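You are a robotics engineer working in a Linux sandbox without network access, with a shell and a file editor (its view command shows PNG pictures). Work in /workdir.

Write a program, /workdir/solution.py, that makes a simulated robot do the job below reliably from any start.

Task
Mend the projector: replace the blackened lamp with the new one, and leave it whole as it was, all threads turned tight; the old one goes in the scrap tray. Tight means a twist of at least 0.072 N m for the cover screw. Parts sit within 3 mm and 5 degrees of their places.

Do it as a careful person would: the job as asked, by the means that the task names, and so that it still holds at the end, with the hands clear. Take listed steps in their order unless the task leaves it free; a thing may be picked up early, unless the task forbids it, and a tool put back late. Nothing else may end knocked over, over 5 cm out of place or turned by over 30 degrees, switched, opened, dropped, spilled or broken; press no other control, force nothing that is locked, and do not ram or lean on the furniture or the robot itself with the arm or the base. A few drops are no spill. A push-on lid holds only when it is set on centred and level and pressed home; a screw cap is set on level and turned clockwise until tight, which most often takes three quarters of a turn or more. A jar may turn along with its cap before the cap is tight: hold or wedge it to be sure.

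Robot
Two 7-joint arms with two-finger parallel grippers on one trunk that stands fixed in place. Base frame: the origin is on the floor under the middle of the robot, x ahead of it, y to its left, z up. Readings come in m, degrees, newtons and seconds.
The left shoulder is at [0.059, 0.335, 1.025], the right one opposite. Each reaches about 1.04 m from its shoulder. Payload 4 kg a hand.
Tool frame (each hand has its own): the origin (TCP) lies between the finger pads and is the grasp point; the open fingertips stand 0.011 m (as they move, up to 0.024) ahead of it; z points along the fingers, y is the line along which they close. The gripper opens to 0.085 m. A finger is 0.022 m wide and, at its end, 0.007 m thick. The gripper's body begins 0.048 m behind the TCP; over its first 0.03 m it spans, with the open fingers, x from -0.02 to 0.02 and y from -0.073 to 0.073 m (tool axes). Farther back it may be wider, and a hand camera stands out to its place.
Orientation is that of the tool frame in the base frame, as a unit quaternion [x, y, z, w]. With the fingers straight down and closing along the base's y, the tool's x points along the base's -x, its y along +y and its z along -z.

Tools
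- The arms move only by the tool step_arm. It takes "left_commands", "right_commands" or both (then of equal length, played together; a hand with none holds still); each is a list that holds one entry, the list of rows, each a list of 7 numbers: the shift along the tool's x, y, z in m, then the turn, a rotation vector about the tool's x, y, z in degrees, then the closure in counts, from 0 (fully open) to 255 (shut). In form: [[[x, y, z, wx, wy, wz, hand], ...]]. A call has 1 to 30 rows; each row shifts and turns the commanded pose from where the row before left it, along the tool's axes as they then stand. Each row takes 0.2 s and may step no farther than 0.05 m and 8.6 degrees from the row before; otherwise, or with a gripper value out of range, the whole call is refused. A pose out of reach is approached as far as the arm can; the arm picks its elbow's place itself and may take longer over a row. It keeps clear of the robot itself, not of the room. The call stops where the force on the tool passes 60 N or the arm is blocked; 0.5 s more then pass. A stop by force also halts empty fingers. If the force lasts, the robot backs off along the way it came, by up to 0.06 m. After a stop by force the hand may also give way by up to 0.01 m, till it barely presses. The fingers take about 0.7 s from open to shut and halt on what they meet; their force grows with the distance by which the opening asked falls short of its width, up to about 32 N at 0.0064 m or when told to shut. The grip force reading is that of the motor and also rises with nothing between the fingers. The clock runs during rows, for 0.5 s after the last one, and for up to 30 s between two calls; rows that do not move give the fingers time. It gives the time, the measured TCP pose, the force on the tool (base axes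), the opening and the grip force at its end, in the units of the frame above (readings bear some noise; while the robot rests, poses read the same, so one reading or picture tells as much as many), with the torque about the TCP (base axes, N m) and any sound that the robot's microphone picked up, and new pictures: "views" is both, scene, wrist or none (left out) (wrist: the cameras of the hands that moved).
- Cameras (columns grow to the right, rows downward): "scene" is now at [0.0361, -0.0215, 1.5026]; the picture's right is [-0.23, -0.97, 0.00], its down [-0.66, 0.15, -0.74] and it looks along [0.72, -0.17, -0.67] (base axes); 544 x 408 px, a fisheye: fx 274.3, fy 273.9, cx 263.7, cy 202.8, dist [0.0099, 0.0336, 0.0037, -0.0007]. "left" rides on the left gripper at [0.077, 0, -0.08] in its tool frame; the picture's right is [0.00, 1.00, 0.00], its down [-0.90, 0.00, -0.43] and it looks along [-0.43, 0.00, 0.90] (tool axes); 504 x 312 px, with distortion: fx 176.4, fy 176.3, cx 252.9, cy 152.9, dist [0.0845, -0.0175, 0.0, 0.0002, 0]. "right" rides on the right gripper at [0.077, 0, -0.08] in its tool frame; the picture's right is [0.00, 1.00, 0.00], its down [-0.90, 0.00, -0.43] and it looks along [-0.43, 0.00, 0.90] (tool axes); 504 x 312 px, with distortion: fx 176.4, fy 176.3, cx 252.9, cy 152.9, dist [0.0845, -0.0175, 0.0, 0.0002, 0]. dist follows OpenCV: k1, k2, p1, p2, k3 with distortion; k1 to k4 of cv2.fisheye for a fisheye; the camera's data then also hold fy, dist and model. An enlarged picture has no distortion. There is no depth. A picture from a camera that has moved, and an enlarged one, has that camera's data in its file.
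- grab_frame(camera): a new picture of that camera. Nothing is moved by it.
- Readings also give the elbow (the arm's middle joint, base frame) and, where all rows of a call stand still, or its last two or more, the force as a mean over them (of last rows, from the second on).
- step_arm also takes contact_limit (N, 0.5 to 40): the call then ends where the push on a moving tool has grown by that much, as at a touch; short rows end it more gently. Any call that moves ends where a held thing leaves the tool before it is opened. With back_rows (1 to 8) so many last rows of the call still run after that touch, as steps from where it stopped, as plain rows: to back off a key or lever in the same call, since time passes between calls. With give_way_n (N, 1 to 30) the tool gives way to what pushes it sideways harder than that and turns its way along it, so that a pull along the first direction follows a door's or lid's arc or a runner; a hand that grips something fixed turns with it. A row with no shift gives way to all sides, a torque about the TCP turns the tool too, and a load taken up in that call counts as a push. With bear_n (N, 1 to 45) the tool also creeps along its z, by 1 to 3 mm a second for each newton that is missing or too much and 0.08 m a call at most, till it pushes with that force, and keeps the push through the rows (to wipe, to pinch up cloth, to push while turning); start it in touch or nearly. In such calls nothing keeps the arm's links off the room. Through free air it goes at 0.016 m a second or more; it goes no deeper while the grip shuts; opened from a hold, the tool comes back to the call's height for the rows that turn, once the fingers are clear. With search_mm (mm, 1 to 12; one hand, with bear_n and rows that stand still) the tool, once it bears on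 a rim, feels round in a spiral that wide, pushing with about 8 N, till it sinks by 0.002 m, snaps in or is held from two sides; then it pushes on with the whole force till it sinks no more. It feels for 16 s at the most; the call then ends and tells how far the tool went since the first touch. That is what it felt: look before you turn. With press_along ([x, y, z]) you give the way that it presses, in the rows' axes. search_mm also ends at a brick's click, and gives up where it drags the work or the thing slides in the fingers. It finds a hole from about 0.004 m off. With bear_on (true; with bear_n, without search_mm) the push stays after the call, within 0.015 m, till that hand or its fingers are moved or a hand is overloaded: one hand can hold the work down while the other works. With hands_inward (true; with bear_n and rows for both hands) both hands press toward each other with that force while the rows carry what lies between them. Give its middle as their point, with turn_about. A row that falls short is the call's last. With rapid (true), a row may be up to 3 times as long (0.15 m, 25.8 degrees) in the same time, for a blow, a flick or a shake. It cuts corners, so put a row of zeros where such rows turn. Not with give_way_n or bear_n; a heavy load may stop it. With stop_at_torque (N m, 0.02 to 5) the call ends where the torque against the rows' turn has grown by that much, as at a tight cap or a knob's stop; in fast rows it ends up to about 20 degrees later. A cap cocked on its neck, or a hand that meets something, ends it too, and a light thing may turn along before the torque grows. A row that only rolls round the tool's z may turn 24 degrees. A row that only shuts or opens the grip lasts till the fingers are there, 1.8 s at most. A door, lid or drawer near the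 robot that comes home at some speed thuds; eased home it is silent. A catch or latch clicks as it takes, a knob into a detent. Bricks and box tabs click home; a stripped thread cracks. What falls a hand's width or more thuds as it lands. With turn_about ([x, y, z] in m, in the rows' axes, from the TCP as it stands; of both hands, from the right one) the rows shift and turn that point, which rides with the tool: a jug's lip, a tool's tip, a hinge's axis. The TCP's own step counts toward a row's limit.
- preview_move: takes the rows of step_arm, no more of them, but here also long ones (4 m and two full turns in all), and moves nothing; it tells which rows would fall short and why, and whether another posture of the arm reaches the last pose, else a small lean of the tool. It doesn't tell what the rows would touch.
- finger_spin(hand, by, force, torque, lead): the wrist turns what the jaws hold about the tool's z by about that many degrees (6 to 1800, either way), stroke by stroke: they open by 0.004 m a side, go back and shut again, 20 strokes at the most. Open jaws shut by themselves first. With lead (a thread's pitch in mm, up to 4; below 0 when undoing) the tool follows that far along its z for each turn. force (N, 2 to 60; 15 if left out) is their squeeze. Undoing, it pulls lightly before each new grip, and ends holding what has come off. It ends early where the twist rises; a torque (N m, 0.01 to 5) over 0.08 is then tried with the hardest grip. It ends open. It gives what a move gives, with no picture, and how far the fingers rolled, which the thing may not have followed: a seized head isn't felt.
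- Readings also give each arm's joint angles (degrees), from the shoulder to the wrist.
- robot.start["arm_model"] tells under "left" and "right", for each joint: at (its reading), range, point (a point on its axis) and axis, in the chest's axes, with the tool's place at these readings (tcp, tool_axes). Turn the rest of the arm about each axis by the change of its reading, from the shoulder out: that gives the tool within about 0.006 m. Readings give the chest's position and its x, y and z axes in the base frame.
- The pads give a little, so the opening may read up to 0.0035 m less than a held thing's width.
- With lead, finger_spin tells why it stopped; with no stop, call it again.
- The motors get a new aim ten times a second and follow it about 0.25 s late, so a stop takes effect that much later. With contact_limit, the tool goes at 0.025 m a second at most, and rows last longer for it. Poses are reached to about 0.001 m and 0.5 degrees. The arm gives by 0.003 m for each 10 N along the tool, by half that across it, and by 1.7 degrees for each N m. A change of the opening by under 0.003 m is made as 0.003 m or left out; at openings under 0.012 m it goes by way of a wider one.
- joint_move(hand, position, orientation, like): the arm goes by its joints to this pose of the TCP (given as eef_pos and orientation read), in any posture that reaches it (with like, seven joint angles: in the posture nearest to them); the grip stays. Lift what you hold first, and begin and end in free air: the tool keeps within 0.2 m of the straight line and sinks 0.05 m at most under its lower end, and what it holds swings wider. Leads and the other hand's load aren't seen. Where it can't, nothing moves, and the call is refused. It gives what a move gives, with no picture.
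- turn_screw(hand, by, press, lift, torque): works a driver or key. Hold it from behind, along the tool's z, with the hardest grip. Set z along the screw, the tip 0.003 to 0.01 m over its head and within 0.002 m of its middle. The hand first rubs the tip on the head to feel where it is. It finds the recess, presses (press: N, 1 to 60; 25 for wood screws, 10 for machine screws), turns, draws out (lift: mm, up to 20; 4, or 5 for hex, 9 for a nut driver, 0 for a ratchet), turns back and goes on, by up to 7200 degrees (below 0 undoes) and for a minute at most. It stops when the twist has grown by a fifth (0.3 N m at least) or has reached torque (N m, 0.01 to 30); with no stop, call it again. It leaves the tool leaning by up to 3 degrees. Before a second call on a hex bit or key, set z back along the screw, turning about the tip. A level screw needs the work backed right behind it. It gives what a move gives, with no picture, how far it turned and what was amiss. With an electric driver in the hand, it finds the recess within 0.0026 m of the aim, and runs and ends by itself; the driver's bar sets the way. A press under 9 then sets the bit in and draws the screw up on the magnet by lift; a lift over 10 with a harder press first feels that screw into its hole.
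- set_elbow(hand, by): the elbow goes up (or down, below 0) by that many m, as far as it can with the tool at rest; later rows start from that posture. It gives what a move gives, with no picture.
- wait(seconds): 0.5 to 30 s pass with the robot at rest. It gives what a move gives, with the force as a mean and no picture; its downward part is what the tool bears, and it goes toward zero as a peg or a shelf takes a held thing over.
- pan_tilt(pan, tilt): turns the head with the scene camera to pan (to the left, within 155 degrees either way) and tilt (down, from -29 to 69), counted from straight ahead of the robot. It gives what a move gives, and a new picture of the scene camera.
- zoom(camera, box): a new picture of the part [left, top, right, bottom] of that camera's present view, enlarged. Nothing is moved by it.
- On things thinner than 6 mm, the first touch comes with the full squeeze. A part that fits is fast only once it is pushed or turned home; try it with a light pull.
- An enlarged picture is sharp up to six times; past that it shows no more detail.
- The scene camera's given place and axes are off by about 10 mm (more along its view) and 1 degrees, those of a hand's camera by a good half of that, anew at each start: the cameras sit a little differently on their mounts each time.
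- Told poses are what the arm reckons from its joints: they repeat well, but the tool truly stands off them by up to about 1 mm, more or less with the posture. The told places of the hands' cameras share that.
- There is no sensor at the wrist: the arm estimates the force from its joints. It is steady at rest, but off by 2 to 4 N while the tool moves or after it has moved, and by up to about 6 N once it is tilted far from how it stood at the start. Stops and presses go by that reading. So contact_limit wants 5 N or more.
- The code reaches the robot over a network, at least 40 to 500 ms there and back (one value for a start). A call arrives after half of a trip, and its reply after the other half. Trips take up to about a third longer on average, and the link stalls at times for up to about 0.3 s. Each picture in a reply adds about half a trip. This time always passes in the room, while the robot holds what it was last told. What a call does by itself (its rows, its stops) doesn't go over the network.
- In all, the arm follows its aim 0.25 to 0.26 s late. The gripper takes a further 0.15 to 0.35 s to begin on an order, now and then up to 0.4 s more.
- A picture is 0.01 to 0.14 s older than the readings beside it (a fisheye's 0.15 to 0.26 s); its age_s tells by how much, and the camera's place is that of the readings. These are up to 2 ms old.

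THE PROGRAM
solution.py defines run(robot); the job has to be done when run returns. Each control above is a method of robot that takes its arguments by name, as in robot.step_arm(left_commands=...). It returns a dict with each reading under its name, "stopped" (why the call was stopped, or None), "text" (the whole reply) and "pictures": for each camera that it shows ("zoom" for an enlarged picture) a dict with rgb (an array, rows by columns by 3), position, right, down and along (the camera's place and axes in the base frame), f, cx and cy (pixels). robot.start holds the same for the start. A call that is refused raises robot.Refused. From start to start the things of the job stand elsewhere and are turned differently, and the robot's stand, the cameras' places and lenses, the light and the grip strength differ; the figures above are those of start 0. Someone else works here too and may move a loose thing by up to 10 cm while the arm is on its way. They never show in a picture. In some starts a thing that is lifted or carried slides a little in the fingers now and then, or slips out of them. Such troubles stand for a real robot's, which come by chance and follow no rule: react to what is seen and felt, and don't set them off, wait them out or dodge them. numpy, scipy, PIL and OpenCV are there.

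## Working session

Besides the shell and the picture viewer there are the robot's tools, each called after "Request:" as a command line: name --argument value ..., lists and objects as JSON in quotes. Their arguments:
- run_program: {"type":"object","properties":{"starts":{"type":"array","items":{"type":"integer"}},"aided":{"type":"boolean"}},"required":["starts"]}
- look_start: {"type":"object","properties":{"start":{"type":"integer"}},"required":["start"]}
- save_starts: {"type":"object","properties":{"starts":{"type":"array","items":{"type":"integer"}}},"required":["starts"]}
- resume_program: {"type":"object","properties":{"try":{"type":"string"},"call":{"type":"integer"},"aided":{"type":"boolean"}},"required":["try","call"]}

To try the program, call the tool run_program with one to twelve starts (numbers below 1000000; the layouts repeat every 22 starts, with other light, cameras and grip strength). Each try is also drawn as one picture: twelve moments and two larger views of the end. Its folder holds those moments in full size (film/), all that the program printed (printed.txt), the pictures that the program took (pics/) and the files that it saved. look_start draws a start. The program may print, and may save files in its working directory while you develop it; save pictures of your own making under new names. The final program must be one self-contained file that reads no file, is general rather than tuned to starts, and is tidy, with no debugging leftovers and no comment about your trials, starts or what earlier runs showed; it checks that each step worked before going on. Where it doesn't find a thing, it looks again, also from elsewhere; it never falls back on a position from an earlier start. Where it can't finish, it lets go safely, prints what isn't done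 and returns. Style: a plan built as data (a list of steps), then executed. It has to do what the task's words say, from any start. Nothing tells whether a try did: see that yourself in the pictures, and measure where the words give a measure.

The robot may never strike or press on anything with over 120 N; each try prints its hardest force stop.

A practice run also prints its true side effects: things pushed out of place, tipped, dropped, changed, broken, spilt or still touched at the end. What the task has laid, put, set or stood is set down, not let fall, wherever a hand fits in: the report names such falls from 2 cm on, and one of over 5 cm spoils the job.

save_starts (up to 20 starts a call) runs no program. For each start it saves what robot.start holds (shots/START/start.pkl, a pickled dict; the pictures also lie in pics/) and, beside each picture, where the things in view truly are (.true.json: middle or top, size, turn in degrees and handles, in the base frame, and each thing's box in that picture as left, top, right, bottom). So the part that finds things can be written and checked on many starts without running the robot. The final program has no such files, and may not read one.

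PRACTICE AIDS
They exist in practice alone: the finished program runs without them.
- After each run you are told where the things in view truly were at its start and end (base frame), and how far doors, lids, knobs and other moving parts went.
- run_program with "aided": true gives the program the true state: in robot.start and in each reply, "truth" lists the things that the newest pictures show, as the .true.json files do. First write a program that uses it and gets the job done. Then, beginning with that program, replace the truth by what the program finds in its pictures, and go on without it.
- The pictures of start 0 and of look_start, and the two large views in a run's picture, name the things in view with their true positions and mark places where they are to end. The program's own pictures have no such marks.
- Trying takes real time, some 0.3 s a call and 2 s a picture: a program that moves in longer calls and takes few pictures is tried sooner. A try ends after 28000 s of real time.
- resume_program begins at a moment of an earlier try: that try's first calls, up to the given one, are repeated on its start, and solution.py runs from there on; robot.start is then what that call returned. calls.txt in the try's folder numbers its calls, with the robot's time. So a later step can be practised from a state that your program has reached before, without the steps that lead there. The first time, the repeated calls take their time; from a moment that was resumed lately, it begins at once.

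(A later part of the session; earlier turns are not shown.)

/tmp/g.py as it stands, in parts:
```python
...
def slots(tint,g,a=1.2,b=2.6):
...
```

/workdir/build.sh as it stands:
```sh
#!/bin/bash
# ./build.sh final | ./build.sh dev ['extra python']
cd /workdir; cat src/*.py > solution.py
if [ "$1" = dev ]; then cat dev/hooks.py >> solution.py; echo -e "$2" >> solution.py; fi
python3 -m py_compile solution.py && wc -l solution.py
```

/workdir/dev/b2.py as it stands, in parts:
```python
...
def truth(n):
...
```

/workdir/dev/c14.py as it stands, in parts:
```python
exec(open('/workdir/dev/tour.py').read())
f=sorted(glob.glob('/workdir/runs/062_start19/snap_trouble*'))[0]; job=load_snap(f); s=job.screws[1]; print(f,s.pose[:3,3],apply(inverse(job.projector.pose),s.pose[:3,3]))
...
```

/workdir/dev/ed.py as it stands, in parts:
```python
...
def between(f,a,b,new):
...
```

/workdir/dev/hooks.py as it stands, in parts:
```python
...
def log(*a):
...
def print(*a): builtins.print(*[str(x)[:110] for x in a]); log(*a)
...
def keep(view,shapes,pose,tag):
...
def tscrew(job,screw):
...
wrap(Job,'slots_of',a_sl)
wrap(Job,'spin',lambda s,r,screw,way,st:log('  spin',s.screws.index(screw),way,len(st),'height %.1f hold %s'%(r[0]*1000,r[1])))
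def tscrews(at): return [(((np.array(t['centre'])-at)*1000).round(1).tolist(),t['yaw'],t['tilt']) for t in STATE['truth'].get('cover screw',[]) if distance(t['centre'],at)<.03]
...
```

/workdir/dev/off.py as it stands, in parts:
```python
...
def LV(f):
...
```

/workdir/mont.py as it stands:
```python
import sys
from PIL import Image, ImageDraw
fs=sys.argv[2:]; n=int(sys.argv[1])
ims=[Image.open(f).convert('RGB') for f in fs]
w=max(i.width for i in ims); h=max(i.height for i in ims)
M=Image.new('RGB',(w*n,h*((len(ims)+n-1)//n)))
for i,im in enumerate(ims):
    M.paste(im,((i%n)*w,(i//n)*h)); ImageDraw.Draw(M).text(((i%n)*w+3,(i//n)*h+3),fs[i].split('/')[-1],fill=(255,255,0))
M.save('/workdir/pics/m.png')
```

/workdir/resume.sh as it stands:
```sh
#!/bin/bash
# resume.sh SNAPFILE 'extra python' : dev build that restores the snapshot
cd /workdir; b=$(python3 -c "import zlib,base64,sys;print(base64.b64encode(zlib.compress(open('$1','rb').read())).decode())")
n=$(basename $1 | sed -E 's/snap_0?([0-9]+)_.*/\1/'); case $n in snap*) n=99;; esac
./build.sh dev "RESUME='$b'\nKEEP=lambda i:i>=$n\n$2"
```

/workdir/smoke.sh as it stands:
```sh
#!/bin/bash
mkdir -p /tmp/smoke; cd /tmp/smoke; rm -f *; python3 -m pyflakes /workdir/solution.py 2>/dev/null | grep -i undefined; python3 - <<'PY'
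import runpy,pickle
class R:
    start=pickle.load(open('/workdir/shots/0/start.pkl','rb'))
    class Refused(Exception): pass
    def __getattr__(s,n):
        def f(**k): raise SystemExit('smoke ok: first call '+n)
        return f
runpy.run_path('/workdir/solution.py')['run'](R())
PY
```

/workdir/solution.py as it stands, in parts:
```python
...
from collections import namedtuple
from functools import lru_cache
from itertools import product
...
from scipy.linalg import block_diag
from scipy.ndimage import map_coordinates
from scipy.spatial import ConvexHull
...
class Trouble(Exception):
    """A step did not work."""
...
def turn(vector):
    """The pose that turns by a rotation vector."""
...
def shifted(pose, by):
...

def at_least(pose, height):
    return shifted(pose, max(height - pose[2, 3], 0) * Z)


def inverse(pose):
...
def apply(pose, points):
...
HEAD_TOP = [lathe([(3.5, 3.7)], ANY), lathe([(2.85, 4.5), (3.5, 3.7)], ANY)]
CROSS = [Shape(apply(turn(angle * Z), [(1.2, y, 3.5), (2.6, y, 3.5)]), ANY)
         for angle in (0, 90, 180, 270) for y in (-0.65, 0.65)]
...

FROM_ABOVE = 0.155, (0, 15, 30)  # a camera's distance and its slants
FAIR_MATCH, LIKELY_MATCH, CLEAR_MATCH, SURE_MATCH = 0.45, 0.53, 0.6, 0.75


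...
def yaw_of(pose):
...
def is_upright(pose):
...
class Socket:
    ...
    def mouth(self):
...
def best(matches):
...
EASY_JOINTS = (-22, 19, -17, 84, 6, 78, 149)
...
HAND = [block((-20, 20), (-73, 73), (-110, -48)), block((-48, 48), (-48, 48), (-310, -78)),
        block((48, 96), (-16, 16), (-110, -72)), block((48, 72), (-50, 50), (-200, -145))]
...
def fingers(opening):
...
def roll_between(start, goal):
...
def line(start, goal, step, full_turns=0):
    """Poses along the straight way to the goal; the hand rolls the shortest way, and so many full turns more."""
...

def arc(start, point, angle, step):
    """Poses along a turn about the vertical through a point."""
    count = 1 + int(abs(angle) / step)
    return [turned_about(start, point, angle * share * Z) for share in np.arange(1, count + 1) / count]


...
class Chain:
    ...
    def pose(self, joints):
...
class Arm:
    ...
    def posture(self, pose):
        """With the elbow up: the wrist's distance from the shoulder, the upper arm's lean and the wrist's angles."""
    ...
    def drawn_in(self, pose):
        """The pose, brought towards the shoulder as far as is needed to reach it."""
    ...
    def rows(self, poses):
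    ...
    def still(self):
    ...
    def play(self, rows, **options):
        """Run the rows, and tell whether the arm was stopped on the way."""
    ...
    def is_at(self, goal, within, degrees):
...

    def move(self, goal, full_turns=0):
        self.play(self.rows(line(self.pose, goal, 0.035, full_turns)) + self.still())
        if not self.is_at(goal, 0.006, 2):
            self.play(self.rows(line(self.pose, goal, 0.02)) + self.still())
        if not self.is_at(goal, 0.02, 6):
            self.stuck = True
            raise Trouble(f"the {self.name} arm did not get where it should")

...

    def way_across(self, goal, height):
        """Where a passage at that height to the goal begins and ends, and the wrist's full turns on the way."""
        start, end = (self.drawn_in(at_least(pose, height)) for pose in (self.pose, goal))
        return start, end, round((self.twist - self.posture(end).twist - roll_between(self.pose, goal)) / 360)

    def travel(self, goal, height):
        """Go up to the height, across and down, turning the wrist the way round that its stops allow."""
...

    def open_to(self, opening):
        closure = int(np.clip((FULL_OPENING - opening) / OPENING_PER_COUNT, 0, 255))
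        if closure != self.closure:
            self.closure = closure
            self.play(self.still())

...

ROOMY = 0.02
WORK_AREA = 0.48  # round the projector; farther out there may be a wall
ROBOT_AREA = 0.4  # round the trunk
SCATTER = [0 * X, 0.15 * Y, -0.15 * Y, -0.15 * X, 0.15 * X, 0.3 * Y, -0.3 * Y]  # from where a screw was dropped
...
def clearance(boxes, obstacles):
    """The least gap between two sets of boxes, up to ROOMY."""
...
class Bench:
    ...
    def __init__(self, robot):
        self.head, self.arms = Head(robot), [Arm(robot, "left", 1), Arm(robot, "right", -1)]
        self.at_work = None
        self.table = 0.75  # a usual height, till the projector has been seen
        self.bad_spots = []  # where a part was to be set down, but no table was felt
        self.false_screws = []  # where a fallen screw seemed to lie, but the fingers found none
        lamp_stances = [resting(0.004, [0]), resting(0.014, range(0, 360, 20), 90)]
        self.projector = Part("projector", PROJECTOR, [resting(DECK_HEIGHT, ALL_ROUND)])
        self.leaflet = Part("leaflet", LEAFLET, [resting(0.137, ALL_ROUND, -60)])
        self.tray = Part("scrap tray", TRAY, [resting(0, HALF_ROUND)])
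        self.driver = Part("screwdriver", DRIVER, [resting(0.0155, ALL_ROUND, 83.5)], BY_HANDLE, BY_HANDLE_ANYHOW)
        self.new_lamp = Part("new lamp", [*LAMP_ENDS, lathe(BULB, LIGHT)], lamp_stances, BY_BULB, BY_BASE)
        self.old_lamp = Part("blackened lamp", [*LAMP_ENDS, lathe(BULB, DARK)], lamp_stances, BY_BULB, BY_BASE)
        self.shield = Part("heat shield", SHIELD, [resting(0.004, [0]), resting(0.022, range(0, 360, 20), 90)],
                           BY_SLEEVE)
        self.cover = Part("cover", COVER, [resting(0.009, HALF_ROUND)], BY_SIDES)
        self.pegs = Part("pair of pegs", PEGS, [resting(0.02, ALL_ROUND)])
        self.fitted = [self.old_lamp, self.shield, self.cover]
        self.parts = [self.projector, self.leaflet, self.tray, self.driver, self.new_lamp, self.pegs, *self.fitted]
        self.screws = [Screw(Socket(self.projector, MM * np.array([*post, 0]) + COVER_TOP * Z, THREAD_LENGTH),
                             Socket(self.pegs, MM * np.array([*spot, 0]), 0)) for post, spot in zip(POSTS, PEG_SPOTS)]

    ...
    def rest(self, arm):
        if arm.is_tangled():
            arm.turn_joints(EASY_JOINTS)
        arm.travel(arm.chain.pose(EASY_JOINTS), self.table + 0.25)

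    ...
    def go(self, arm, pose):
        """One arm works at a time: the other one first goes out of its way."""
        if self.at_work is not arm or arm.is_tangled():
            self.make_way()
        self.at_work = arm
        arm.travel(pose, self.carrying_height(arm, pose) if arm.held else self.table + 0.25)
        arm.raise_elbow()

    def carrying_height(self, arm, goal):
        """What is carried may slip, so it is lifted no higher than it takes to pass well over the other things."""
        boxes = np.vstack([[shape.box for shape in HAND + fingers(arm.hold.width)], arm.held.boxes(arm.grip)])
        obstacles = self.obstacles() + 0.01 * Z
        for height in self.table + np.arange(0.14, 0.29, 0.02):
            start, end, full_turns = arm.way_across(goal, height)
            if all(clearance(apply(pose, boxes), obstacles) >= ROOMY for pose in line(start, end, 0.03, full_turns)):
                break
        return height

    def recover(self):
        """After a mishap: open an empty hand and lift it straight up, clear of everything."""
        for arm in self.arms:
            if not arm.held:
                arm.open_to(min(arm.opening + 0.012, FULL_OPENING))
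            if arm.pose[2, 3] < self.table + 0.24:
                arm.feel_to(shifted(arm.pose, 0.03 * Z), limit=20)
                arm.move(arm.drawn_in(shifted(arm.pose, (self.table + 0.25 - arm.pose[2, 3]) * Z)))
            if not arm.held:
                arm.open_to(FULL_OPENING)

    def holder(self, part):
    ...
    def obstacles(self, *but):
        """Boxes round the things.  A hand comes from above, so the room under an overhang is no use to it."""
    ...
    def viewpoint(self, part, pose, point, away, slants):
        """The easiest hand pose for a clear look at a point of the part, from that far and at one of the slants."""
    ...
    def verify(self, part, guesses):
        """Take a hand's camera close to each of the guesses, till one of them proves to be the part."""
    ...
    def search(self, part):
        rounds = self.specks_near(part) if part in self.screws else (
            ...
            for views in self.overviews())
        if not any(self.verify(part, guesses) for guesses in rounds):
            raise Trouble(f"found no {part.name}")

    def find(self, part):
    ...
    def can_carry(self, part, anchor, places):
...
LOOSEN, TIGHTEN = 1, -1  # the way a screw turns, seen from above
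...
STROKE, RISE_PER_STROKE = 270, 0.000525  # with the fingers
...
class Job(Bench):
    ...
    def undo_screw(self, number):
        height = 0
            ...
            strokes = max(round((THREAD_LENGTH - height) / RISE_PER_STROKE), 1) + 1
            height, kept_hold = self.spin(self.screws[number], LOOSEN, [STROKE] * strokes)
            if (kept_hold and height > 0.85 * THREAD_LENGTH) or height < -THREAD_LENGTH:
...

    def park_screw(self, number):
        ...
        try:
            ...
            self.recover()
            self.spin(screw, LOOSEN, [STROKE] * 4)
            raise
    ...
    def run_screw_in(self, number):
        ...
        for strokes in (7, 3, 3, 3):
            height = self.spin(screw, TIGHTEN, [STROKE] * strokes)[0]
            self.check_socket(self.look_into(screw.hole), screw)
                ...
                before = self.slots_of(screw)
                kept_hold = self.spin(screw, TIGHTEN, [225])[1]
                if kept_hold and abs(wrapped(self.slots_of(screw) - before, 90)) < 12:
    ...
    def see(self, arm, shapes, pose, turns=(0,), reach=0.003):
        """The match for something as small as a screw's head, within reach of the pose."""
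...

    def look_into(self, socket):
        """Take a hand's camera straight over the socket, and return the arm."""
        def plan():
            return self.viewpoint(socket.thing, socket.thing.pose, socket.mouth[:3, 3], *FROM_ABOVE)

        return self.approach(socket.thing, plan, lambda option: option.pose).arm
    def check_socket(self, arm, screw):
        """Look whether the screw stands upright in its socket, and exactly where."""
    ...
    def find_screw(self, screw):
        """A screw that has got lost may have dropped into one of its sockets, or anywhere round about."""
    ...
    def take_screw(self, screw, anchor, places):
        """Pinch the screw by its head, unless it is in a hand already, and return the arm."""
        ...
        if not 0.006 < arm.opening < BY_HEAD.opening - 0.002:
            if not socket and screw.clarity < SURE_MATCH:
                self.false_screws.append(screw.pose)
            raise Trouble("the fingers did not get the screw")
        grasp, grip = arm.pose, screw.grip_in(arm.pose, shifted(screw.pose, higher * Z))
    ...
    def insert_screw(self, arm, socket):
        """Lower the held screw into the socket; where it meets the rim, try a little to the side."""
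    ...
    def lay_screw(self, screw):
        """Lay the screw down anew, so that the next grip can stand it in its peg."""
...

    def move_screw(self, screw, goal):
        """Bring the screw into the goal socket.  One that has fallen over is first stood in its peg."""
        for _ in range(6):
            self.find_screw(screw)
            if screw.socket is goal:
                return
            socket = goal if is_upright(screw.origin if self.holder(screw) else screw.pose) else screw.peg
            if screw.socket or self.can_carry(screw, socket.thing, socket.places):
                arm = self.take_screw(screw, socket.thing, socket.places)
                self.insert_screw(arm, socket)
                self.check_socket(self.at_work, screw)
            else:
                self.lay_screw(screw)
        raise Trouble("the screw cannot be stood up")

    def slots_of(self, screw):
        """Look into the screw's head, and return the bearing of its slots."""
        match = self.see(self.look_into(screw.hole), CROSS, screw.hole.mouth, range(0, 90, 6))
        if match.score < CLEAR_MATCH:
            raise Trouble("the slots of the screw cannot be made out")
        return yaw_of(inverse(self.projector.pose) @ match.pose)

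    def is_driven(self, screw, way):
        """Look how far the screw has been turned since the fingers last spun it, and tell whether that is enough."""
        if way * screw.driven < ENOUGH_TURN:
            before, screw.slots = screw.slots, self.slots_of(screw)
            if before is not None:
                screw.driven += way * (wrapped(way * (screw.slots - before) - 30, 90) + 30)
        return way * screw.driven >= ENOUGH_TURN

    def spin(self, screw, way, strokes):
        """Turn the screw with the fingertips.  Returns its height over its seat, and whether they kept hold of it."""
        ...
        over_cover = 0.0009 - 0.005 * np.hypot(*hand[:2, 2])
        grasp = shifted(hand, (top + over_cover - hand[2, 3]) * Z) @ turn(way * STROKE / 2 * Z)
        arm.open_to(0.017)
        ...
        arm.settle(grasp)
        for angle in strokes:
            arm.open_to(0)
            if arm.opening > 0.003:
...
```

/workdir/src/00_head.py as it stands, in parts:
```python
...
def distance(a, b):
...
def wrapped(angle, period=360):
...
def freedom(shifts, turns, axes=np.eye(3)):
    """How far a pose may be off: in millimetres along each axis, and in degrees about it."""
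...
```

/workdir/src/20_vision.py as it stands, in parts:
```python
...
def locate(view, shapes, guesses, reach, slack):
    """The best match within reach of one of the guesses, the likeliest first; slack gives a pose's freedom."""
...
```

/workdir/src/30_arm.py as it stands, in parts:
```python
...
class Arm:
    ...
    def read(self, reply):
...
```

```bash
cd /workdir; cat > /tmp/e.py <<'E'
import sys; sys.path.insert(0,'/workdir/dev'); from ed import *
sub(H,'from scipy.ndimage import map_coordinates','from scipy.ndimage import map_coordinates, maximum_filter1d')
sub(A,'''    def move(self, goal, full_turns=0):
        self.play(self.rows(line(self.pose, goal, 0.035, full_turns)) + self.still())
''','''    def move(self, goal, via=()):
        legs = zip([self.pose, *via], [*via, goal])
        self.play(self.rows(pose for start, end in legs for pose in line(start, end, 0.035)) + self.still())
''')
between(A,'    def way_across(self','    def open_to(self','''    def travel(self, goal, safe_height):
        """Go up, across and down, turning the wrist the way round that its stops allow.
        safe_height tells for a pose on the way how high the hand has to be there."""
        twist = self.posture(self.drawn_in(at_least(goal, safe_height(goal)))).twist
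        full_turns = round((self.twist - twist - roll_between(self.pose, goal)) / 360)
        if full_turns or not self.is_at(goal, 0.03, 20):
            course = [self.pose] + line(self.pose, goal, 0.033, full_turns)
            heights = arched([self.pose[2, 3], *maximum_filter1d([safe_height(pose) for pose in course], 3), goal[2, 3]])
            course = [self.drawn_in(at_height(pose, height)) for pose, height in zip(course, heights[1:])]
            if self.pose[2, 3] < course[0][2, 3] - 0.01:
                self.move(course[0])
            self.move(at_least(course[-1], goal[2, 3]), course[1:-1])
        if not self.is_at(goal, 0.003, 1):
            self.move(goal)

''')
sub(A,'''def arc(start, point''','''def arched(heights):
    """The heights with every dip between two higher ones filled in."""
    return np.minimum(np.maximum.accumulate(heights), np.maximum.accumulate(heights[::-1])[::-1])


def arc(start, point''')
sub(H,'''def at_least(pose, height):
    return shifted(pose, max(height - pose[2, 3], 0) * Z)
''','''def at_height(pose, height):
    return shifted(pose, (height - pose[2, 3]) * Z)


def at_least(pose, height):
    return at_height(pose, max(height, pose[2, 3]))
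''')
sub(B,"arm.travel(arm.chain.pose(EASY_JOINTS), self.table + 0.25)","arm.travel(arm.chain.pose(EASY_JOINTS), self.passing_height)")
sub(B,"arm.travel(pose, self.carrying_height(arm, pose) if arm.held else self.table + 0.25)","arm.travel(pose, partial(self.carrying_height, arm, self.obstacles()) if arm.held else self.passing_height)")
sub(H,'from functools import lru_cache','from functools import lru_cache, partial')
between(B,'    def carrying_height(self','    def recover(self','''    def passing_height(self, pose):
        return max(pose[2, 3], self.table + 0.25)

    def carrying_height(self, arm, obstacles, pose):
        """What is carried may slip, so it is lifted no higher than it takes to pass well over the other things."""
        boxes = np.vstack([[shape.box for shape in HAND + fingers(arm.hold.width)], arm.held.boxes(arm.grip)])
        boxes = apply(at_height(pose, 0), boxes)
        heights = self.table + np.arange(LOWEST_PASSAGE - boxes[..., 2].min(), 0.28, 0.015)
        return next((height for height in heights if clearance(boxes + (height - 0.01) * Z, obstacles) >= ROOMY),
                    self.table + 0.28)

''')
sub(B,"arm.move(arm.drawn_in(shifted(arm.pose, (self.table + 0.25 - arm.pose[2, 3]) * Z)))","arm.move(arm.drawn_in(at_height(arm.pose, self.table + 0.25)))")
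sub(B,"ROOMY = 0.02\n","ROOMY = 0.02\nLOWEST_PASSAGE = 0.075  # over the table: that clears a lamp or the shield, should someone have moved it\n")
# snug test with a short stroke
sub(J,"height, kept_hold = self.spin(self.screws[number], LOOSEN, [STROKE] * strokes)","height, kept_hold = self.spin(self.screws[number], LOOSEN, strokes)")
sub(J,"self.spin(screw, LOOSEN, [STROKE] * 4)","self.spin(screw, LOOSEN, 4)")
sub(J,"height = self.spin(screw, TIGHTEN, [STROKE] * strokes)[0]","height = self.spin(screw, TIGHTEN, strokes)[0]")
sub(J,"kept_hold = self.spin(screw, TIGHTEN, [225])[1]","kept_hold = self.spin(screw, TIGHTEN, 1, 45)[1]")
sub(J,"def spin(self, screw, way, strokes):","def spin(self, screw, way, strokes, angle=STROKE):")
sub(J,"@ turn(way * STROKE / 2 * Z)","@ turn(way * angle / 2 * Z)")
sub(J,"        for angle in strokes:\n","        for _ in range(strokes):\n")
# slots
sub(J,'''    def look_into(self, socket):
        """Take a hand's camera straight over the socket, and return the arm."""
        def plan():
            return self.viewpoint(socket.thing, socket.thing.pose, socket.mouth[:3, 3], *FROM_ABOVE)
''','''    def look_into(self, socket, outlook=FROM_ABOVE):
        """Take a hand's camera over the socket, and return the arm."""
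        def plan():
            return self.viewpoint(socket.thing, socket.thing.pose, socket.mouth[:3, 3], *outlook)
''')
between(J,'    def slots_of(self','    def is_driven(self','''    def slots_of(self, screw):
        """Look into the screw's head, aslant if it glares from above, and return the bearing of its slots."""
        matches = []
        for outlook in (FROM_ABOVE, *ASLANT):
            if best(matches).score < CLEAR_MATCH:
                arm = self.look_into(screw.hole, outlook)
                head = self.see(arm, HEAD_TOP, screw.hole.mouth).pose
                matches.append(self.see(arm, CROSS, head, range(0, 90, 6), 0.0005))
        if best(matches).score < FAIR_MATCH:
            raise Trouble("the slots of the screw cannot be made out")
        return yaw_of(inverse(self.projector.pose) @ best(matches).pose)

''')
sub(P,"FROM_ABOVE = 0.155, (0, 15, 30)  # a camera's distance and its slants\n","FROM_ABOVE = 0.155, (0, 15, 30)  # a camera's distance and its slants\nASLANT = [(0.155, (slant, slant + 5)) for slant in (10, 20, 30)]\n")
# false screws
sub(J,'''            if not socket and screw.clarity < SURE_MATCH:
                self.false_screws.append(screw.pose)
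''','')
between(J,'    def move_screw(self','    def slots_of(self','''    def move_screw(self, screw, goal):
        """Bring the screw into the goal socket.  One that has fallen over is first stood in its peg."""
        for _ in range(6):
            self.find_screw(screw)
            if screw.socket is goal:
                return
            socket = goal if is_upright(screw.origin if self.holder(screw) else screw.pose) else screw.peg
            try:
                if screw.socket or self.can_carry(screw, socket.thing, socket.places):
                    self.insert_screw(self.take_screw(screw, socket.thing, socket.places), socket)
                    self.check_socket(self.at_work, screw)
                else:
                    self.lay_screw(screw)
            except Trouble:
                if screw.pose is not None and not screw.socket and screw.clarity < SURE_MATCH:
                    self.false_screws.append(screw.pose)
                    screw.pose = None
                raise
        raise Trouble("the screw cannot be stood up")

''')
sub(B,'''        if not any(self.verify(part, guesses) for guesses in rounds):
''','''        if not any(self.verify(part, guesses) for guesses in rounds):
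            self.false_screws.clear()
''')
sub(B,"# where a fallen screw seemed to lie, but the fingers found none","# where a fallen screw seemed to lie, but none could be picked up")
E
python3 /tmp/e.py; sed -i "s/lambda s,r,screw,way,st:log('  spin',s.screws.index(screw),way,len(st),/lambda s,r,screw,way,st,*a:log('  spin',s.screws.index(screw),way,st,a,/" dev/hooks.py
cat > dev/x14.py <<'E'
def EXPERIMENT(job):
    for screw in job.screws:
        for outlook in (FROM_ABOVE,*ASLANT):
            arm=job.look_into(screw.hole,outlook)
            head=job.see(arm,HEAD_TOP,screw.hole.mouth).pose
            m=job.see(arm,CROSS,head,range(0,90,6),.0005)
            v,sh,_=STATE['loc']; log('  X',outlook,keep(v,sh,m.pose,'slots'),'score %.2f'%m.score,'bearing %.1f'%(yaw_of(m.pose)%90),'true',[t[0]%90 for t in tscrew(job,screw)])
E
./resume.sh runs/072_start6/snap_04_c90.pkl 'KEEP=lambda i:False'; cat dev/x14.py >> solution.py; python3 -m py_compile solution.py; sed -n 1,3p runs/072_start6/calls.txt; grep -n "" runs/072_start6/calls.txt | sed -n 88,93p | cut -c1-150
```

```text
2349 solution.py
1 6.8 s step_arm
2 9.8 s step_arm
3 12.4 s step_arm
88:88 129.6 s step_arm
89:89 130.8 s step_arm
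90:90 130.9 s zoom
91:91 133.1 s step_arm
92:92 133.2 s zoom
93:93 133.6 s zoom
```

Request:
resume_program --try "072_start6" --call 90 --aided true

```text
start 6: the program ran to its end; ended at 160 s after 39 calls; force stops 0; side effects: none; picture: runs/073_start6/film.png
truly, at the start (base frame, m): projector middle [0.696, 0.137, 0.81], turned -116.0 degrees; lamp middle [0.73, -0.056, 0.776], turned 50.0 degrees; lamp cover middle [0.67, 0.084, 0.843], turned -116.0 degrees; scrap tray top [0.724, 0.367, 0.744], turned -107.0 degrees; stubby screwdriver middle [0.682, -0.105, 0.764], turned -87.0 degrees; projector board middle [0.68, -0.166, 0.75], turned -87.0 degrees
truly, at the end (base frame, m): projector middle [0.614, 0.093, 0.81], turned -117.0 degrees; lamp middle [0.73, -0.056, 0.776], turned 50.0 degrees; lamp cover middle [0.587, 0.04, 0.843], turned -117.0 degrees; cover screw middle [0.59, 0.079, 0.882], turned -117.0 degrees; scrap tray top [0.724, 0.367, 0.744], turned -107.0 degrees; scrap tray middle [0.724, 0.367, 0.752], turned -107.0 degrees; stubby screwdriver middle [0.682, -0.105, 0.764], turned -87.0 degrees; projector board middle [0.68, -0.166, 0.75], turned -87.0 degrees; projector leaflet middle [0.966, 0.078, 0.873], turned -87.0 degrees
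The projector is mended.
```

```bash
cd /workdir; grep -E " X |head" runs/073_start6/log.txt | cut -c1-170; python3 mont.py 4 runs/073_start6/v*_slots.jpg
```

```text
  134 c94   head v002 score 0.79 off [0.2 0.7 0. ] true [([-0.3, -1.1, -0.2], -117.0, 0)]
  134 c95   X (0.155, (0, 15, 30)) v003 score 0.53 bearing 63.7 true [63.0]
  136 c98   head v005 score 0.93 off [0.2 0.6 0. ] true [([-0.1, -1.0, -0.2], -117.0, 0)]
  136 c99   X (0.155, (10, 15)) v006 score 0.68 bearing 63.1 true [63.0]
  141 c104   head v008 score 0.83 off [0.2 0.7 0. ] true [([-0.2, -1.1, 0.0], -117.0, 0)]
  141 c105   X (0.155, (20, 25)) v009 score 0.45 bearing 70.1 true [63.0]
  143 c108   head v011 score 0.81 off [0.1 0.6 0. ] true [([0.0, -0.7, 0.0], -117.0, 0)]
  143 c109   X (0.155, (30, 35)) v012 score 0.34 bearing 64.6 true [63.0]
  149 c114   head v014 score 0.81 off [-0.5 -0.4  0. ] true [([0.3, -0.7, -0.0], -117.0, 0)]
  149 c115   X (0.155, (0, 15, 30)) v015 score 0.66 bearing 62.8 true [63.0]
  151 c118   head v017 score 0.92 off [-0.1 -0.3  0. ] true [([0.2, -0.6, 0.1], -117.0, 0)]
  151 c119   X (0.155, (10, 15)) v018 score 0.82 bearing 64.3 true [63.0]
  153 c122   head v020 score 0.94 off [-0.4 -0.2  0. ] true [([0.6, -0.6, 0.3], -117.0, 0)]
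  153 c123   X (0.155, (20, 25)) v021 score 0.57 bearing 65.1 true [63.0]
  159 c128   head v023 score 0.84 off [-0.1 -0.2  0. ] true [([0.5, -0.2, 0.5], -117.0, 0)]
  159 c129   X (0.155, (30, 35)) v024 score 0.45 bearing 69.8 true [63.0]
```

View /workdir/pics/m.png

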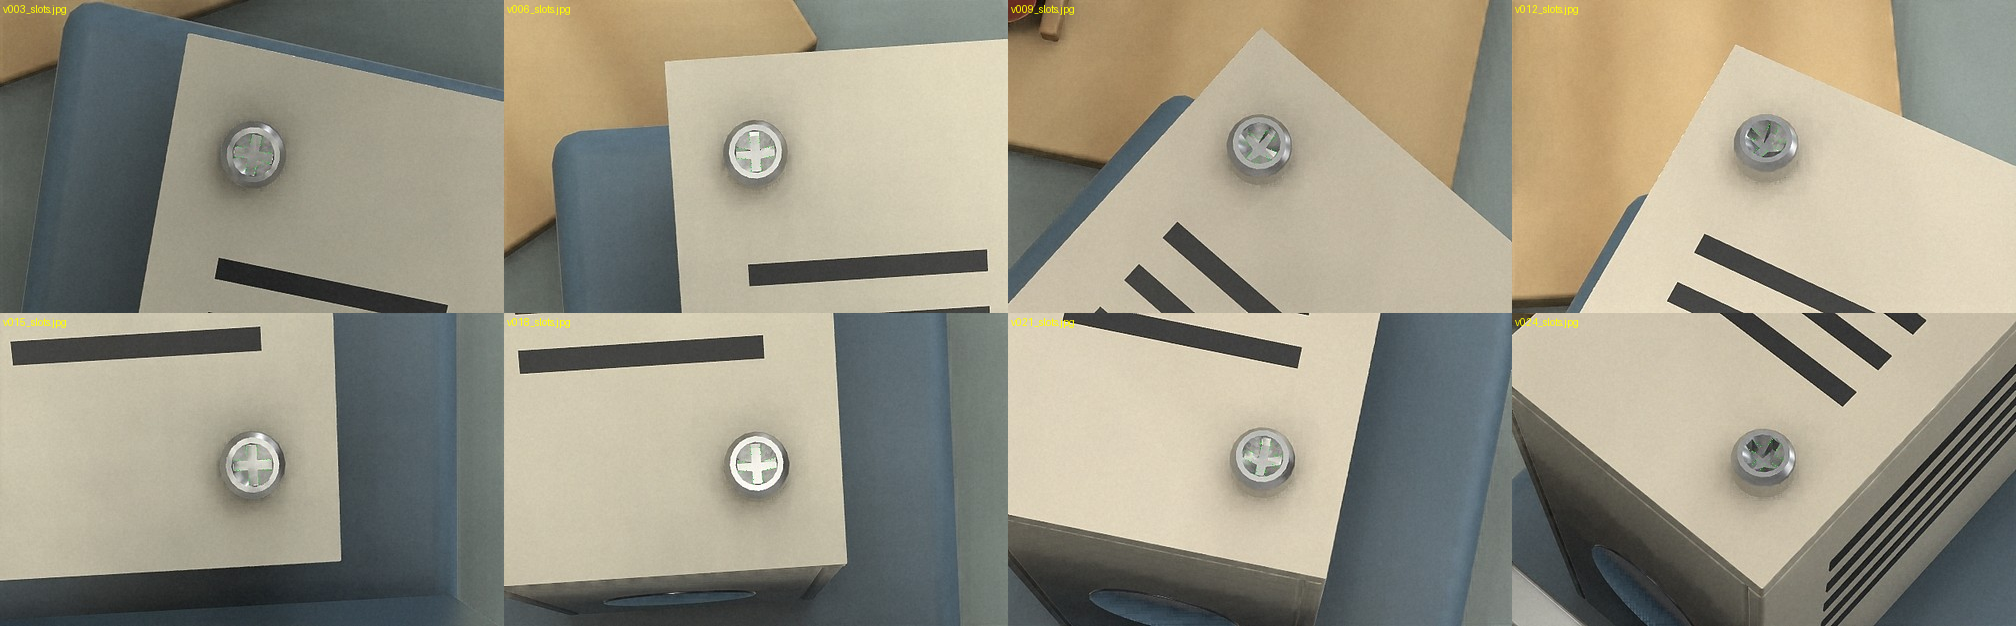

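```bash
cd /workdir; python3 - <<'E'
import sys; sys.path.insert(0,'/workdir/dev'); from ed import *
sub(P,"ASLANT = [(0.155, (slant, slant + 5)) for slant in (10, 20, 30)]","ASLANT = [(0.155, (slant, 15)) for slant in (10, 5, 13)]")
E
cat > /tmp/a.py <<'E'
exec(open('/workdir/dev/off.py').read())
rng=np.random.default_rng(0); R=[]
for f in sorted(glob.glob('/workdir/runs/07[12]_start*/v*_slots.pkl')):
    v=LV(f); t=[t for t in v.truth.get('cover screw',[]) if distance(t['centre'][:2],v.pose[:2,3])<.01]
    if not t: continue
    pose=shifted(v.pose@turn(rng.uniform(0,90)*Z),[*rng.uniform(-.0012,.0012,2),0])
    h=locate(v,HEAD_TOP,[pose],.003,lambda _:freedom((1,1,0),(0,0,0)))
    m=locate(v,CROSS,[h.pose@turn(a*Z) for a in range(0,90,6)],.0005,lambda _:freedom((1,1,0),(0,0,4)))
    R.append((m.score,abs(wrapped(yaw_of(m.pose)-t[0]['yaw'],90)),h.score))
R=np.array(R); print(len(R),np.sort(R[:,0])[:8],np.sort(R[:,1])[-8:],np.sort(R[:,2])[:5])
E
python3 /tmp/a.py; ./build.sh dev; ./smoke.sh
```

```text
287 [0.7584 0.7635 0.7868 0.7892 0.7947 0.8213 0.8455 0.8459] [1.5994 1.6564 1.6748 1.6824 1.6999 1.8085 1.9369 2.2313] [0.8332 0.8345 0.8363 0.8499 0.8514]
2347 solution.pysmoke ok: first call step_arm
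```

Request:
run_program --starts '[100,101,102,103,104,105,106,107,108,109,111,120]' --aided true

```text
start 100: the program ran to its end; ended at 1691 s after 979 calls; force stops 0; side effects: none; picture: runs/074_start100/film.png
truly, at the start (base frame, m): projector middle [0.611, 0.038, 0.81], turned -105.0 degrees; lamp middle [0.743, -0.15, 0.776], turned 43.0 degrees; lamp cover middle [0.595, -0.019, 0.843], turned -105.0 degrees; cover screw middle [0.6, -0.058, 0.882], turned -105.0 degrees; scrap tray top [0.682, 0.273, 0.744], turned -80.0 degrees; stubby screwdriver middle [0.676, -0.213, 0.764], turned -84.0 degrees; projector board middle [0.677, -0.273, 0.75], turned -84.0 degrees
truly, at the end (base frame, m): projector middle [0.611, 0.037, 0.81], turned -106.0 degrees; lamp middle [0.595, -0.02, 0.835], turned 14.0 degrees; lamp cover middle [0.595, -0.019, 0.843], turned -106.0 degrees; blackened lamp middle [0.683, 0.263, 0.772], turned 100.0 degrees; scrap tray top [0.682, 0.273, 0.744], turned -80.0 degrees; scrap tray middle [0.682, 0.273, 0.752], turned -80.0 degrees; projector board middle [0.678, -0.273, 0.75], turned -84.0 degrees; stubby screwdriver middle [0.678, -0.21, 0.764], turned -86.0 degrees
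The projector is mended.

start 101: the program ran to its end; ended at 1950 s after 1167 calls; force stops 0; side effects: none; picture: runs/074_start101/film.png
truly, at the start (base frame, m): projector middle [0.701, 0.141, 0.81], turned -77.0 degrees; lamp middle [0.594, -0.044, 0.776], turned 70.0 degrees; lamp cover middle [0.714, 0.083, 0.843], turned -77.0 degrees; scrap tray top [0.724, 0.377, 0.744], turned -110.0 degrees; stubby screwdriver middle [0.655, -0.092, 0.764], turned -89.0 degrees; projector board middle [0.651, -0.152, 0.75], turned -89.0 degrees; scrap tray middle [0.724, 0.377, 0.752], turned -110.0 degrees
truly, at the end (base frame, m): projector middle [0.694, 0.131, 0.81], turned -84.0 degrees; lamp middle [0.7, 0.072, 0.835], turned 118.0 degrees; lamp cover middle [0.701, 0.072, 0.843], turned -84.0 degrees; cover screw middle [0.719, 0.038, 0.882], turned -164.0 degrees; cover screw middle [0.682, 0.106, 0.882], turned 99.0 degrees; blackened lamp middle [0.725, 0.376, 0.772], turned -110.0 degrees; scrap tray top [0.724, 0.377, 0.744], turned -110.0 degrees; scrap tray middle [0.724, 0.377, 0.752], turned -110.0 degrees; projector board middle [0.651, -0.153, 0.75], turned -89.0 degrees
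The projector is mended.

start 102: the program ran to its end; ended at 1742 s after 946 calls; force stops 0; side effects: none; picture: runs/074_start102/film.png
truly, at the start (base frame, m): projector middle [0.637, 0.033, 0.81], turned -89.0 degrees; lamp middle [0.808, -0.183, 0.776], turned -91.0 degrees; lamp cover middle [0.638, -0.027, 0.843], turned -89.0 degrees; scrap tray top [0.748, 0.272, 0.744], turned -94.0 degrees; stubby screwdriver middle [0.728, -0.212, 0.764], turned -91.0 degrees
truly, at the end (base frame, m): projector middle [0.637, 0.033, 0.81], turned -89.0 degrees; lamp cover middle [0.638, -0.027, 0.843], turned -88.0 degrees; blackened lamp middle [0.749, 0.273, 0.772], turned -64.0 degrees; scrap tray top [0.748, 0.272, 0.744], turned -94.0 degrees; projector board middle [0.722, -0.272, 0.75], turned -91.0 degrees; scrap tray middle [0.748, 0.272, 0.752], turned -94.0 degrees; stubby screwdriver middle [0.731, -0.209, 0.764], turned -93.0 degrees
The projector is mended.

start 103: the program ran to its end; ended at 1823 s after 932 calls; force stops 0; side effects: none; picture: runs/074_start103/film.png
truly, at the start (base frame, m): projector middle [0.566, 0.073, 0.81], turned -92.0 degrees; lamp middle [0.778, -0.142, 0.776], turned 48.0 degrees; lamp cover middle [0.565, 0.013, 0.843], turned -92.0 degrees; cover screw middle [0.55, 0.05, 0.882], turned -92.0 degrees; scrap tray top [0.722, 0.26, 0.744], turned -107.0 degrees; stubby screwdriver middle [0.668, -0.162, 0.764], turned -87.0 degrees; projector board middle [0.665, -0.222, 0.75], turned -87.0 degrees
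truly, at the end (base frame, m): projector middle [0.566, 0.073, 0.81], turned -92.0 degrees; lamp cover middle [0.565, 0.013, 0.843], turned -91.0 degrees; cover screw middle [0.551, 0.05, 0.882], turned 157.0 degrees; blackened lamp middle [0.722, 0.26, 0.772], turned -107.0 degrees; scrap tray top [0.722, 0.26, 0.744], turned -107.0 degrees; projector board middle [0.669, -0.221, 0.75], turned -88.0 degrees; scrap tray middle [0.722, 0.26, 0.752], turned -107.0 degrees; stubby screwdriver middle [0.67, -0.16, 0.764], turned -89.0 degrees
The projector is mended.

start 104: the program ran to its end; ended at 1549 s after 945 calls; force stops 0; side effects: none; picture: runs/074_start104/film.png
truly, at the start (base frame, m): projector middle [0.552, 0.443, 0.81], turned -31.0 degrees; lamp middle [0.675, 0.317, 0.776], turned -106.0 degrees; lamp cover middle [0.603, 0.412, 0.843], turned -31.0 degrees; cover screw middle [0.564, 0.418, 0.882], turned -31.0 degrees; scrap tray top [0.431, 0.69, 0.744], turned -32.0 degrees; scrap tray middle [0.431, 0.69, 0.752], turned -32.0 degrees
truly, at the end (base frame, m): projector middle [0.552, 0.442, 0.81], turned -32.0 degrees; lamp middle [0.603, 0.41, 0.835], turned -77.0 degrees; lamp cover middle [0.602, 0.41, 0.843], turned -32.0 degrees; blackened lamp middle [0.431, 0.691, 0.772], turned 147.0 degrees; scrap tray top [0.431, 0.69, 0.744], turned -32.0 degrees; stubby screwdriver middle [0.769, 0.336, 0.765], turned -48.0 degrees; scrap tray middle [0.431, 0.69, 0.752], turned -32.0 degrees
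The projector is mended.

start 105: the program ran to its end; ended at 1838 s after 999 calls; force stops 0; side effects: none; picture: runs/074_start105/film.png
truly, at the start (base frame, m): projector middle [0.67, 0.034, 0.81], turned -113.0 degrees; lamp middle [0.727, -0.159, 0.776], turned 39.0 degrees; lamp cover middle [0.647, -0.021, 0.843], turned -113.0 degrees; cover screw middle [0.646, -0.06, 0.882], turned -113.0 degrees; scrap tray top [0.675, 0.271, 0.744], turned -102.0 degrees; stubby screwdriver middle [0.679, -0.205, 0.764], turned -87.0 degrees; projector board middle [0.678, -0.265, 0.75], turned -87.0 degrees; scrap tray middle [0.675, 0.271, 0.752], turned -102.0 degrees
truly, at the end (base frame, m): projector middle [0.657, 0.025, 0.81], turned -115.0 degrees; lamp middle [0.631, -0.028, 0.835], turned 76.0 degrees; lamp cover middle [0.631, -0.028, 0.843], turned -115.0 degrees; cover screw middle [0.63, -0.068, 0.882], turned -44.0 degrees; blackened lamp middle [0.675, 0.27, 0.772], turned -148.0 degrees; scrap tray top [0.675, 0.271, 0.744], turned -102.0 degrees; scrap tray middle [0.675, 0.271, 0.752], turned -102.0 degrees; projector board middle [0.678, -0.265, 0.75], turned -87.0 degrees; stubby screwdriver middle [0.682, -0.203, 0.765], turned -87.0 degrees
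The projector is mended.

start 106: the program ran to its end; ended at 2643 s after 1848 calls; force stops 0; side effects: none; picture: runs/074_start106/film.png
truly, at the start (base frame, m): projector middle [0.589, 0.144, 0.81], turned -79.0 degrees; lamp middle [0.833, -0.03, 0.752], turned 93.0 degrees; lamp cover middle [0.6, 0.086, 0.843], turned -79.0 degrees; cover screw middle [0.622, 0.053, 0.882], turned -79.0 degrees; cover screw middle [0.579, 0.118, 0.882], turned -79.0 degrees; scrap tray top [0.681, 0.393, 0.744], turned -110.0 degrees; scrap tray middle [0.681, 0.393, 0.752], turned -110.0 degrees
truly, at the end (base frame, m): projector middle [0.578, 0.132, 0.81], turned -80.0 degrees; lamp cover middle [0.589, 0.075, 0.843], turned -80.0 degrees; cover screw middle [0.609, 0.041, 0.882], turned -178.0 degrees; cover screw middle [0.585, -0.047, 0.752], turned 90.0 degrees; blackened lamp middle [0.681, 0.392, 0.772], turned -95.0 degrees; scrap tray top [0.681, 0.393, 0.744], turned -110.0 degrees; scrap tray middle [0.681, 0.393, 0.752], turned -110.0 degrees; projector board middle [0.67, -0.172, 0.75], turned -86.0 degrees
Could not put the second screw back and run it in: found no cover screw.
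Not done: put the second screw back and run it in; tighten the cover screws; put the screwdriver back; slide t

start 107: the program ran to its end; ended at 1767 s after 1006 calls; force stops 0; side effects: none; picture: runs/074_start107/film.png
truly, at the start (base frame, m): projector middle [0.599, 0.03, 0.81], turned -111.0 degrees; lamp middle [0.824, -0.186, 0.768], turned 0.0 degrees; lamp cover middle [0.577, -0.026, 0.843], turned -111.0 degrees; scrap tray top [0.712, 0.265, 0.744], turned -92.0 degrees; stubby screwdriver middle [0.67, -0.195, 0.764], turned -90.0 degrees
truly, at the end (base frame, m): projector middle [0.599, 0.029, 0.81], turned -112.0 degrees; lamp middle [0.577, -0.026, 0.835], turned 68.0 degrees; lamp cover middle [0.576, -0.026, 0.843], turned -112.0 degrees; blackened lamp middle [0.713, 0.264, 0.772], turned 88.0 degrees; scrap tray top [0.712, 0.265, 0.744], turned -92.0 degrees; projector board middle [0.665, -0.255, 0.75], turned -90.0 degrees; scrap tray middle [0.712, 0.265, 0.752], turned -92.0 degrees; stubby screwdriver middle [0.673, -0.194, 0.765], turned -91.0 degrees
The projector is mended.

start 108: the program ran to its end; ended at 1697 s after 1028 calls; force stops 0; side effects: none; picture: runs/074_start108/film.png
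truly, at the start (base frame, m): projector middle [0.693, -0.06, 0.81], turned -78.0 degrees; lamp middle [0.837, -0.314, 0.753], turned -97.0 degrees; lamp cover middle [0.705, -0.118, 0.843], turned -78.0 degrees; scrap tray top [0.676, 0.17, 0.744], turned -100.0 degrees; stubby screwdriver middle [0.672, -0.315, 0.764], turned -95.0 degrees; projector board middle [0.661, -0.374, 0.75], turned -95.0 degrees; scrap tray middle [0.676, 0.17, 0.752], turned -100.0 degrees
truly, at the end (base frame, m): projector middle [0.676, -0.062, 0.81], turned -80.0 degrees; lamp middle [0.686, -0.121, 0.835], turned -55.0 degrees; lamp cover middle [0.685, -0.122, 0.843], turned -80.0 degrees; cover screw middle [0.707, -0.154, 0.882], turned 39.0 degrees; blackened lamp middle [0.675, 0.17, 0.772], turned -129.0 degrees; scrap tray top [0.676, 0.17, 0.744], turned -100.0 degrees; projector board middle [0.661, -0.374, 0.75], turned -95.0 degrees; stubby screwdriver middle [0.668, -0.313, 0.764], turned -96.0 degrees; scrap tray middle [0.676, 0.17, 0.752], turned -100.0 degrees
The projector is mended.

start 109: the program ran to its end; ended at 2252 s after 1112 calls; force stops 0; side effects: none; picture: runs/074_start109/film.png
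truly, at the start (base frame, m): projector middle [0.707, 0.137, 0.81], turned -99.0 degrees; lamp middle [0.715, -0.072, 0.776], turned 23.0 degrees; lamp cover middle [0.697, 0.078, 0.843], turned -99.0 degrees; cover screw middle [0.707, 0.04, 0.882], turned -99.0 degrees; scrap tray top [0.679, 0.397, 0.744], turned -121.0 degrees; scrap tray middle [0.679, 0.397, 0.752], turned -121.0 degrees
truly, at the end (base frame, m): projector middle [0.708, 0.13, 0.81], turned -102.0 degrees; lamp middle [0.696, 0.072, 0.835], turned 14.0 degrees; lamp cover middle [0.696, 0.071, 0.843], turned -102.0 degrees; cover screw middle [0.704, 0.033, 0.882], turned -50.0 degrees; cover screw middle [0.689, 0.11, 0.882], turned 25.0 degrees; blackened lamp middle [0.68, 0.396, 0.772], turned -107.0 degrees; scrap tray top [0.679, 0.397, 0.744], turned -121.0 degrees; scrap tray middle [0.679, 0.397, 0.752], turned -121.0 degrees; projector board middle [0.664, -0.159, 0.75], turned -86.0 degrees
The projector is mended.

start 111: the program ran to its end; ended at 1691 s after 953 calls; force stops 0; side effects: none; picture: runs/074_start111/film.png
truly, at the start (base frame, m): projector middle [0.535, 0.442, 0.81], turned -62.0 degrees; lamp middle [0.819, 0.433, 0.776], turned -78.0 degrees; lamp cover middle [0.562, 0.389, 0.843], turned -62.0 degrees; cover screw middle [0.592, 0.364, 0.882], turned -62.0 degrees; cover screw middle [0.532, 0.414, 0.882], turned -62.0 degrees; scrap tray top [0.437, 0.664, 0.744], turned -56.0 degrees; scrap tray middle [0.437, 0.664, 0.752], turned -56.0 degrees
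truly, at the end (base frame, m): projector middle [0.535, 0.442, 0.81], turned -63.0 degrees; lamp middle [0.562, 0.389, 0.835], turned 39.0 degrees; lamp cover middle [0.562, 0.39, 0.843], turned -63.0 degrees; blackened lamp middle [0.437, 0.664, 0.772], turned 124.0 degrees; scrap tray top [0.437, 0.664, 0.744], turned -56.0 degrees; stubby screwdriver middle [0.757, 0.329, 0.764], turned -51.0 degrees; scrap tray middle [0.437, 0.664, 0.752], turned -56.0 degrees; projector board middle [0.791, 0.276, 0.75], turned -50.0 degrees
The projector is mended.

start 120: the program ran to its end; ended at 1846 s after 1060 calls; force stops 0; side effects: none; picture: runs/074_start120/film.png
truly, at the start (base frame, m): projector middle [0.523, 0.428, 0.81], turned -45.0 degrees; lamp middle [0.841, 0.478, 0.752], turned 145.0 degrees; lamp cover middle [0.565, 0.386, 0.843], turned -45.0 degrees; cover screw middle [0.529, 0.401, 0.882], turned -45.0 degrees; scrap tray top [0.48, 0.657, 0.744], turned -41.0 degrees; scrap tray middle [0.48, 0.657, 0.752], turned -41.0 degrees
truly, at the end (base frame, m): projector middle [0.523, 0.428, 0.81], turned -45.0 degrees; lamp middle [0.566, 0.385, 0.835], turned 93.0 degrees; lamp cover middle [0.565, 0.385, 0.843], turned -45.0 degrees; blackened lamp middle [0.48, 0.657, 0.772], turned 139.0 degrees; scrap tray top [0.48, 0.657, 0.744], turned -41.0 degrees; scrap tray middle [0.48, 0.657, 0.752], turned -41.0 degrees; stubby screwdriver middle [0.762, 0.325, 0.764], turned -37.0 degrees
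The projector is mended.
```

```bash
cd /workdir; cp -r src src_old_074; cat > sum.sh <<'E'
#!/bin/bash
for d in /workdir/runs/$1_start*; do echo "== ${d##*start} driven: $(grep DRIVEN $d/log.txt | awk '$5!=0 {printf "%s ",$5}') $(grep END $d/log.txt)"; grep -E "TROUBLE|CRASH|Traceback" $d/log.txt | tr -d "'" | cut -c1-170; done
E
chmod +x sum.sh; ./sum.sh 074
```

```text
== 100 driven: 38 37 -40 -39   1691 c979 END real 1845 rss 296
== 101 driven: 38 35 -1 -41 -41   1950 c1167 END real 2090 rss 296
  130 c91 TROUBLE the projector does not slide [bring_projector_near, slide_projector]
 1017 c604 TROUBLE the fingers did not get the heat shield [fit_part, carry, take, seize]
 1640 c981 TROUBLE the screwdriver slipped out of the fingers [drive_screws, ready_driver, take_driver, carry, put, go, travel, move, pl, play, read]
== 102 driven: 39 40 -40 -41   1742 c946 END real 1874 rss 296
== 103 driven: 35 37 -42 -41   1823 c932 END real 1909 rss 298
== 104 driven: 37 37 -39 -41   1549 c945 END real 1702 rss 280
== 105 driven: 36 36 -41 -40   1838 c999 END real 1940 rss 287
== 106 driven: 35 37   2642 c1848 END real 2462 rss 292
  126 c90 TROUBLE the projector does not slide [bring_projector_near, slide_projector]
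 1305 c788 TROUBLE the cover screw slipped out of the fingers [run_screw_in, move_screw, insert_screw, ap, approach, go, travel, move, pl, play, read]
 1700 c1115 TROUBLE found no cover screw [run_screw_in, move_screw, find_screw, search]
 1840 c1212 TROUBLE no hand can take the screw to its place [run_screw_in, move_screw, lay_screw, take_screw, ap, approach, p, plan, cheapest]
 1982 c1310 TROUBLE no hand can take the screw to its place [run_screw_in, move_screw, lay_screw, take_screw, ap, approach, p, plan, cheapest]
 2233 c1516 TROUBLE the fingertips do not come down at the screw [run_screw_in, move_screw, take_screw]
 2631 c1844 TROUBLE found no cover screw [run_screw_in, move_screw, find_screw, search]
== 107 driven: 35 36 -40 -41   1767 c1006 END real 1915 rss 286
== 108 driven: 41 36 -40 -40   1697 c1028 END real 1884 rss 296
== 109 driven: 38 38 -42 -40   2251 c1112 END real 2250 rss 307
  165 c92 TROUBLE the projector does not slide [bring_projector_near, slide_projector]
 1350 c660 TROUBLE the fingers did not get the screw [run_screw_in, move_screw, take_screw]
== 111 driven: 36 37 -40 -40   1691 c953 END real 1860 rss 276
 1292 c729 TROUBLE the cover screw slipped out of the fingers [run_screw_in, move_screw, insert_screw, td, touch_down, feel_to, pl, play, read]
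 1670 c939 TROUBLE the screwdriver slipped out of the fingers [put_driver_back, carry, put, feel_to, pl, play, read]
== 120 driven: 35 38 -40 -40   1846 c1060 END real 1995 rss 288
  199 c116 TROUBLE the left arm did not get where it should [stand_ready, move_to_free_spot, carry, put, go, travel, move]
 1049 c585 TROUBLE the fingers did not get the heat shield [fit_part, carry, take, seize]
```

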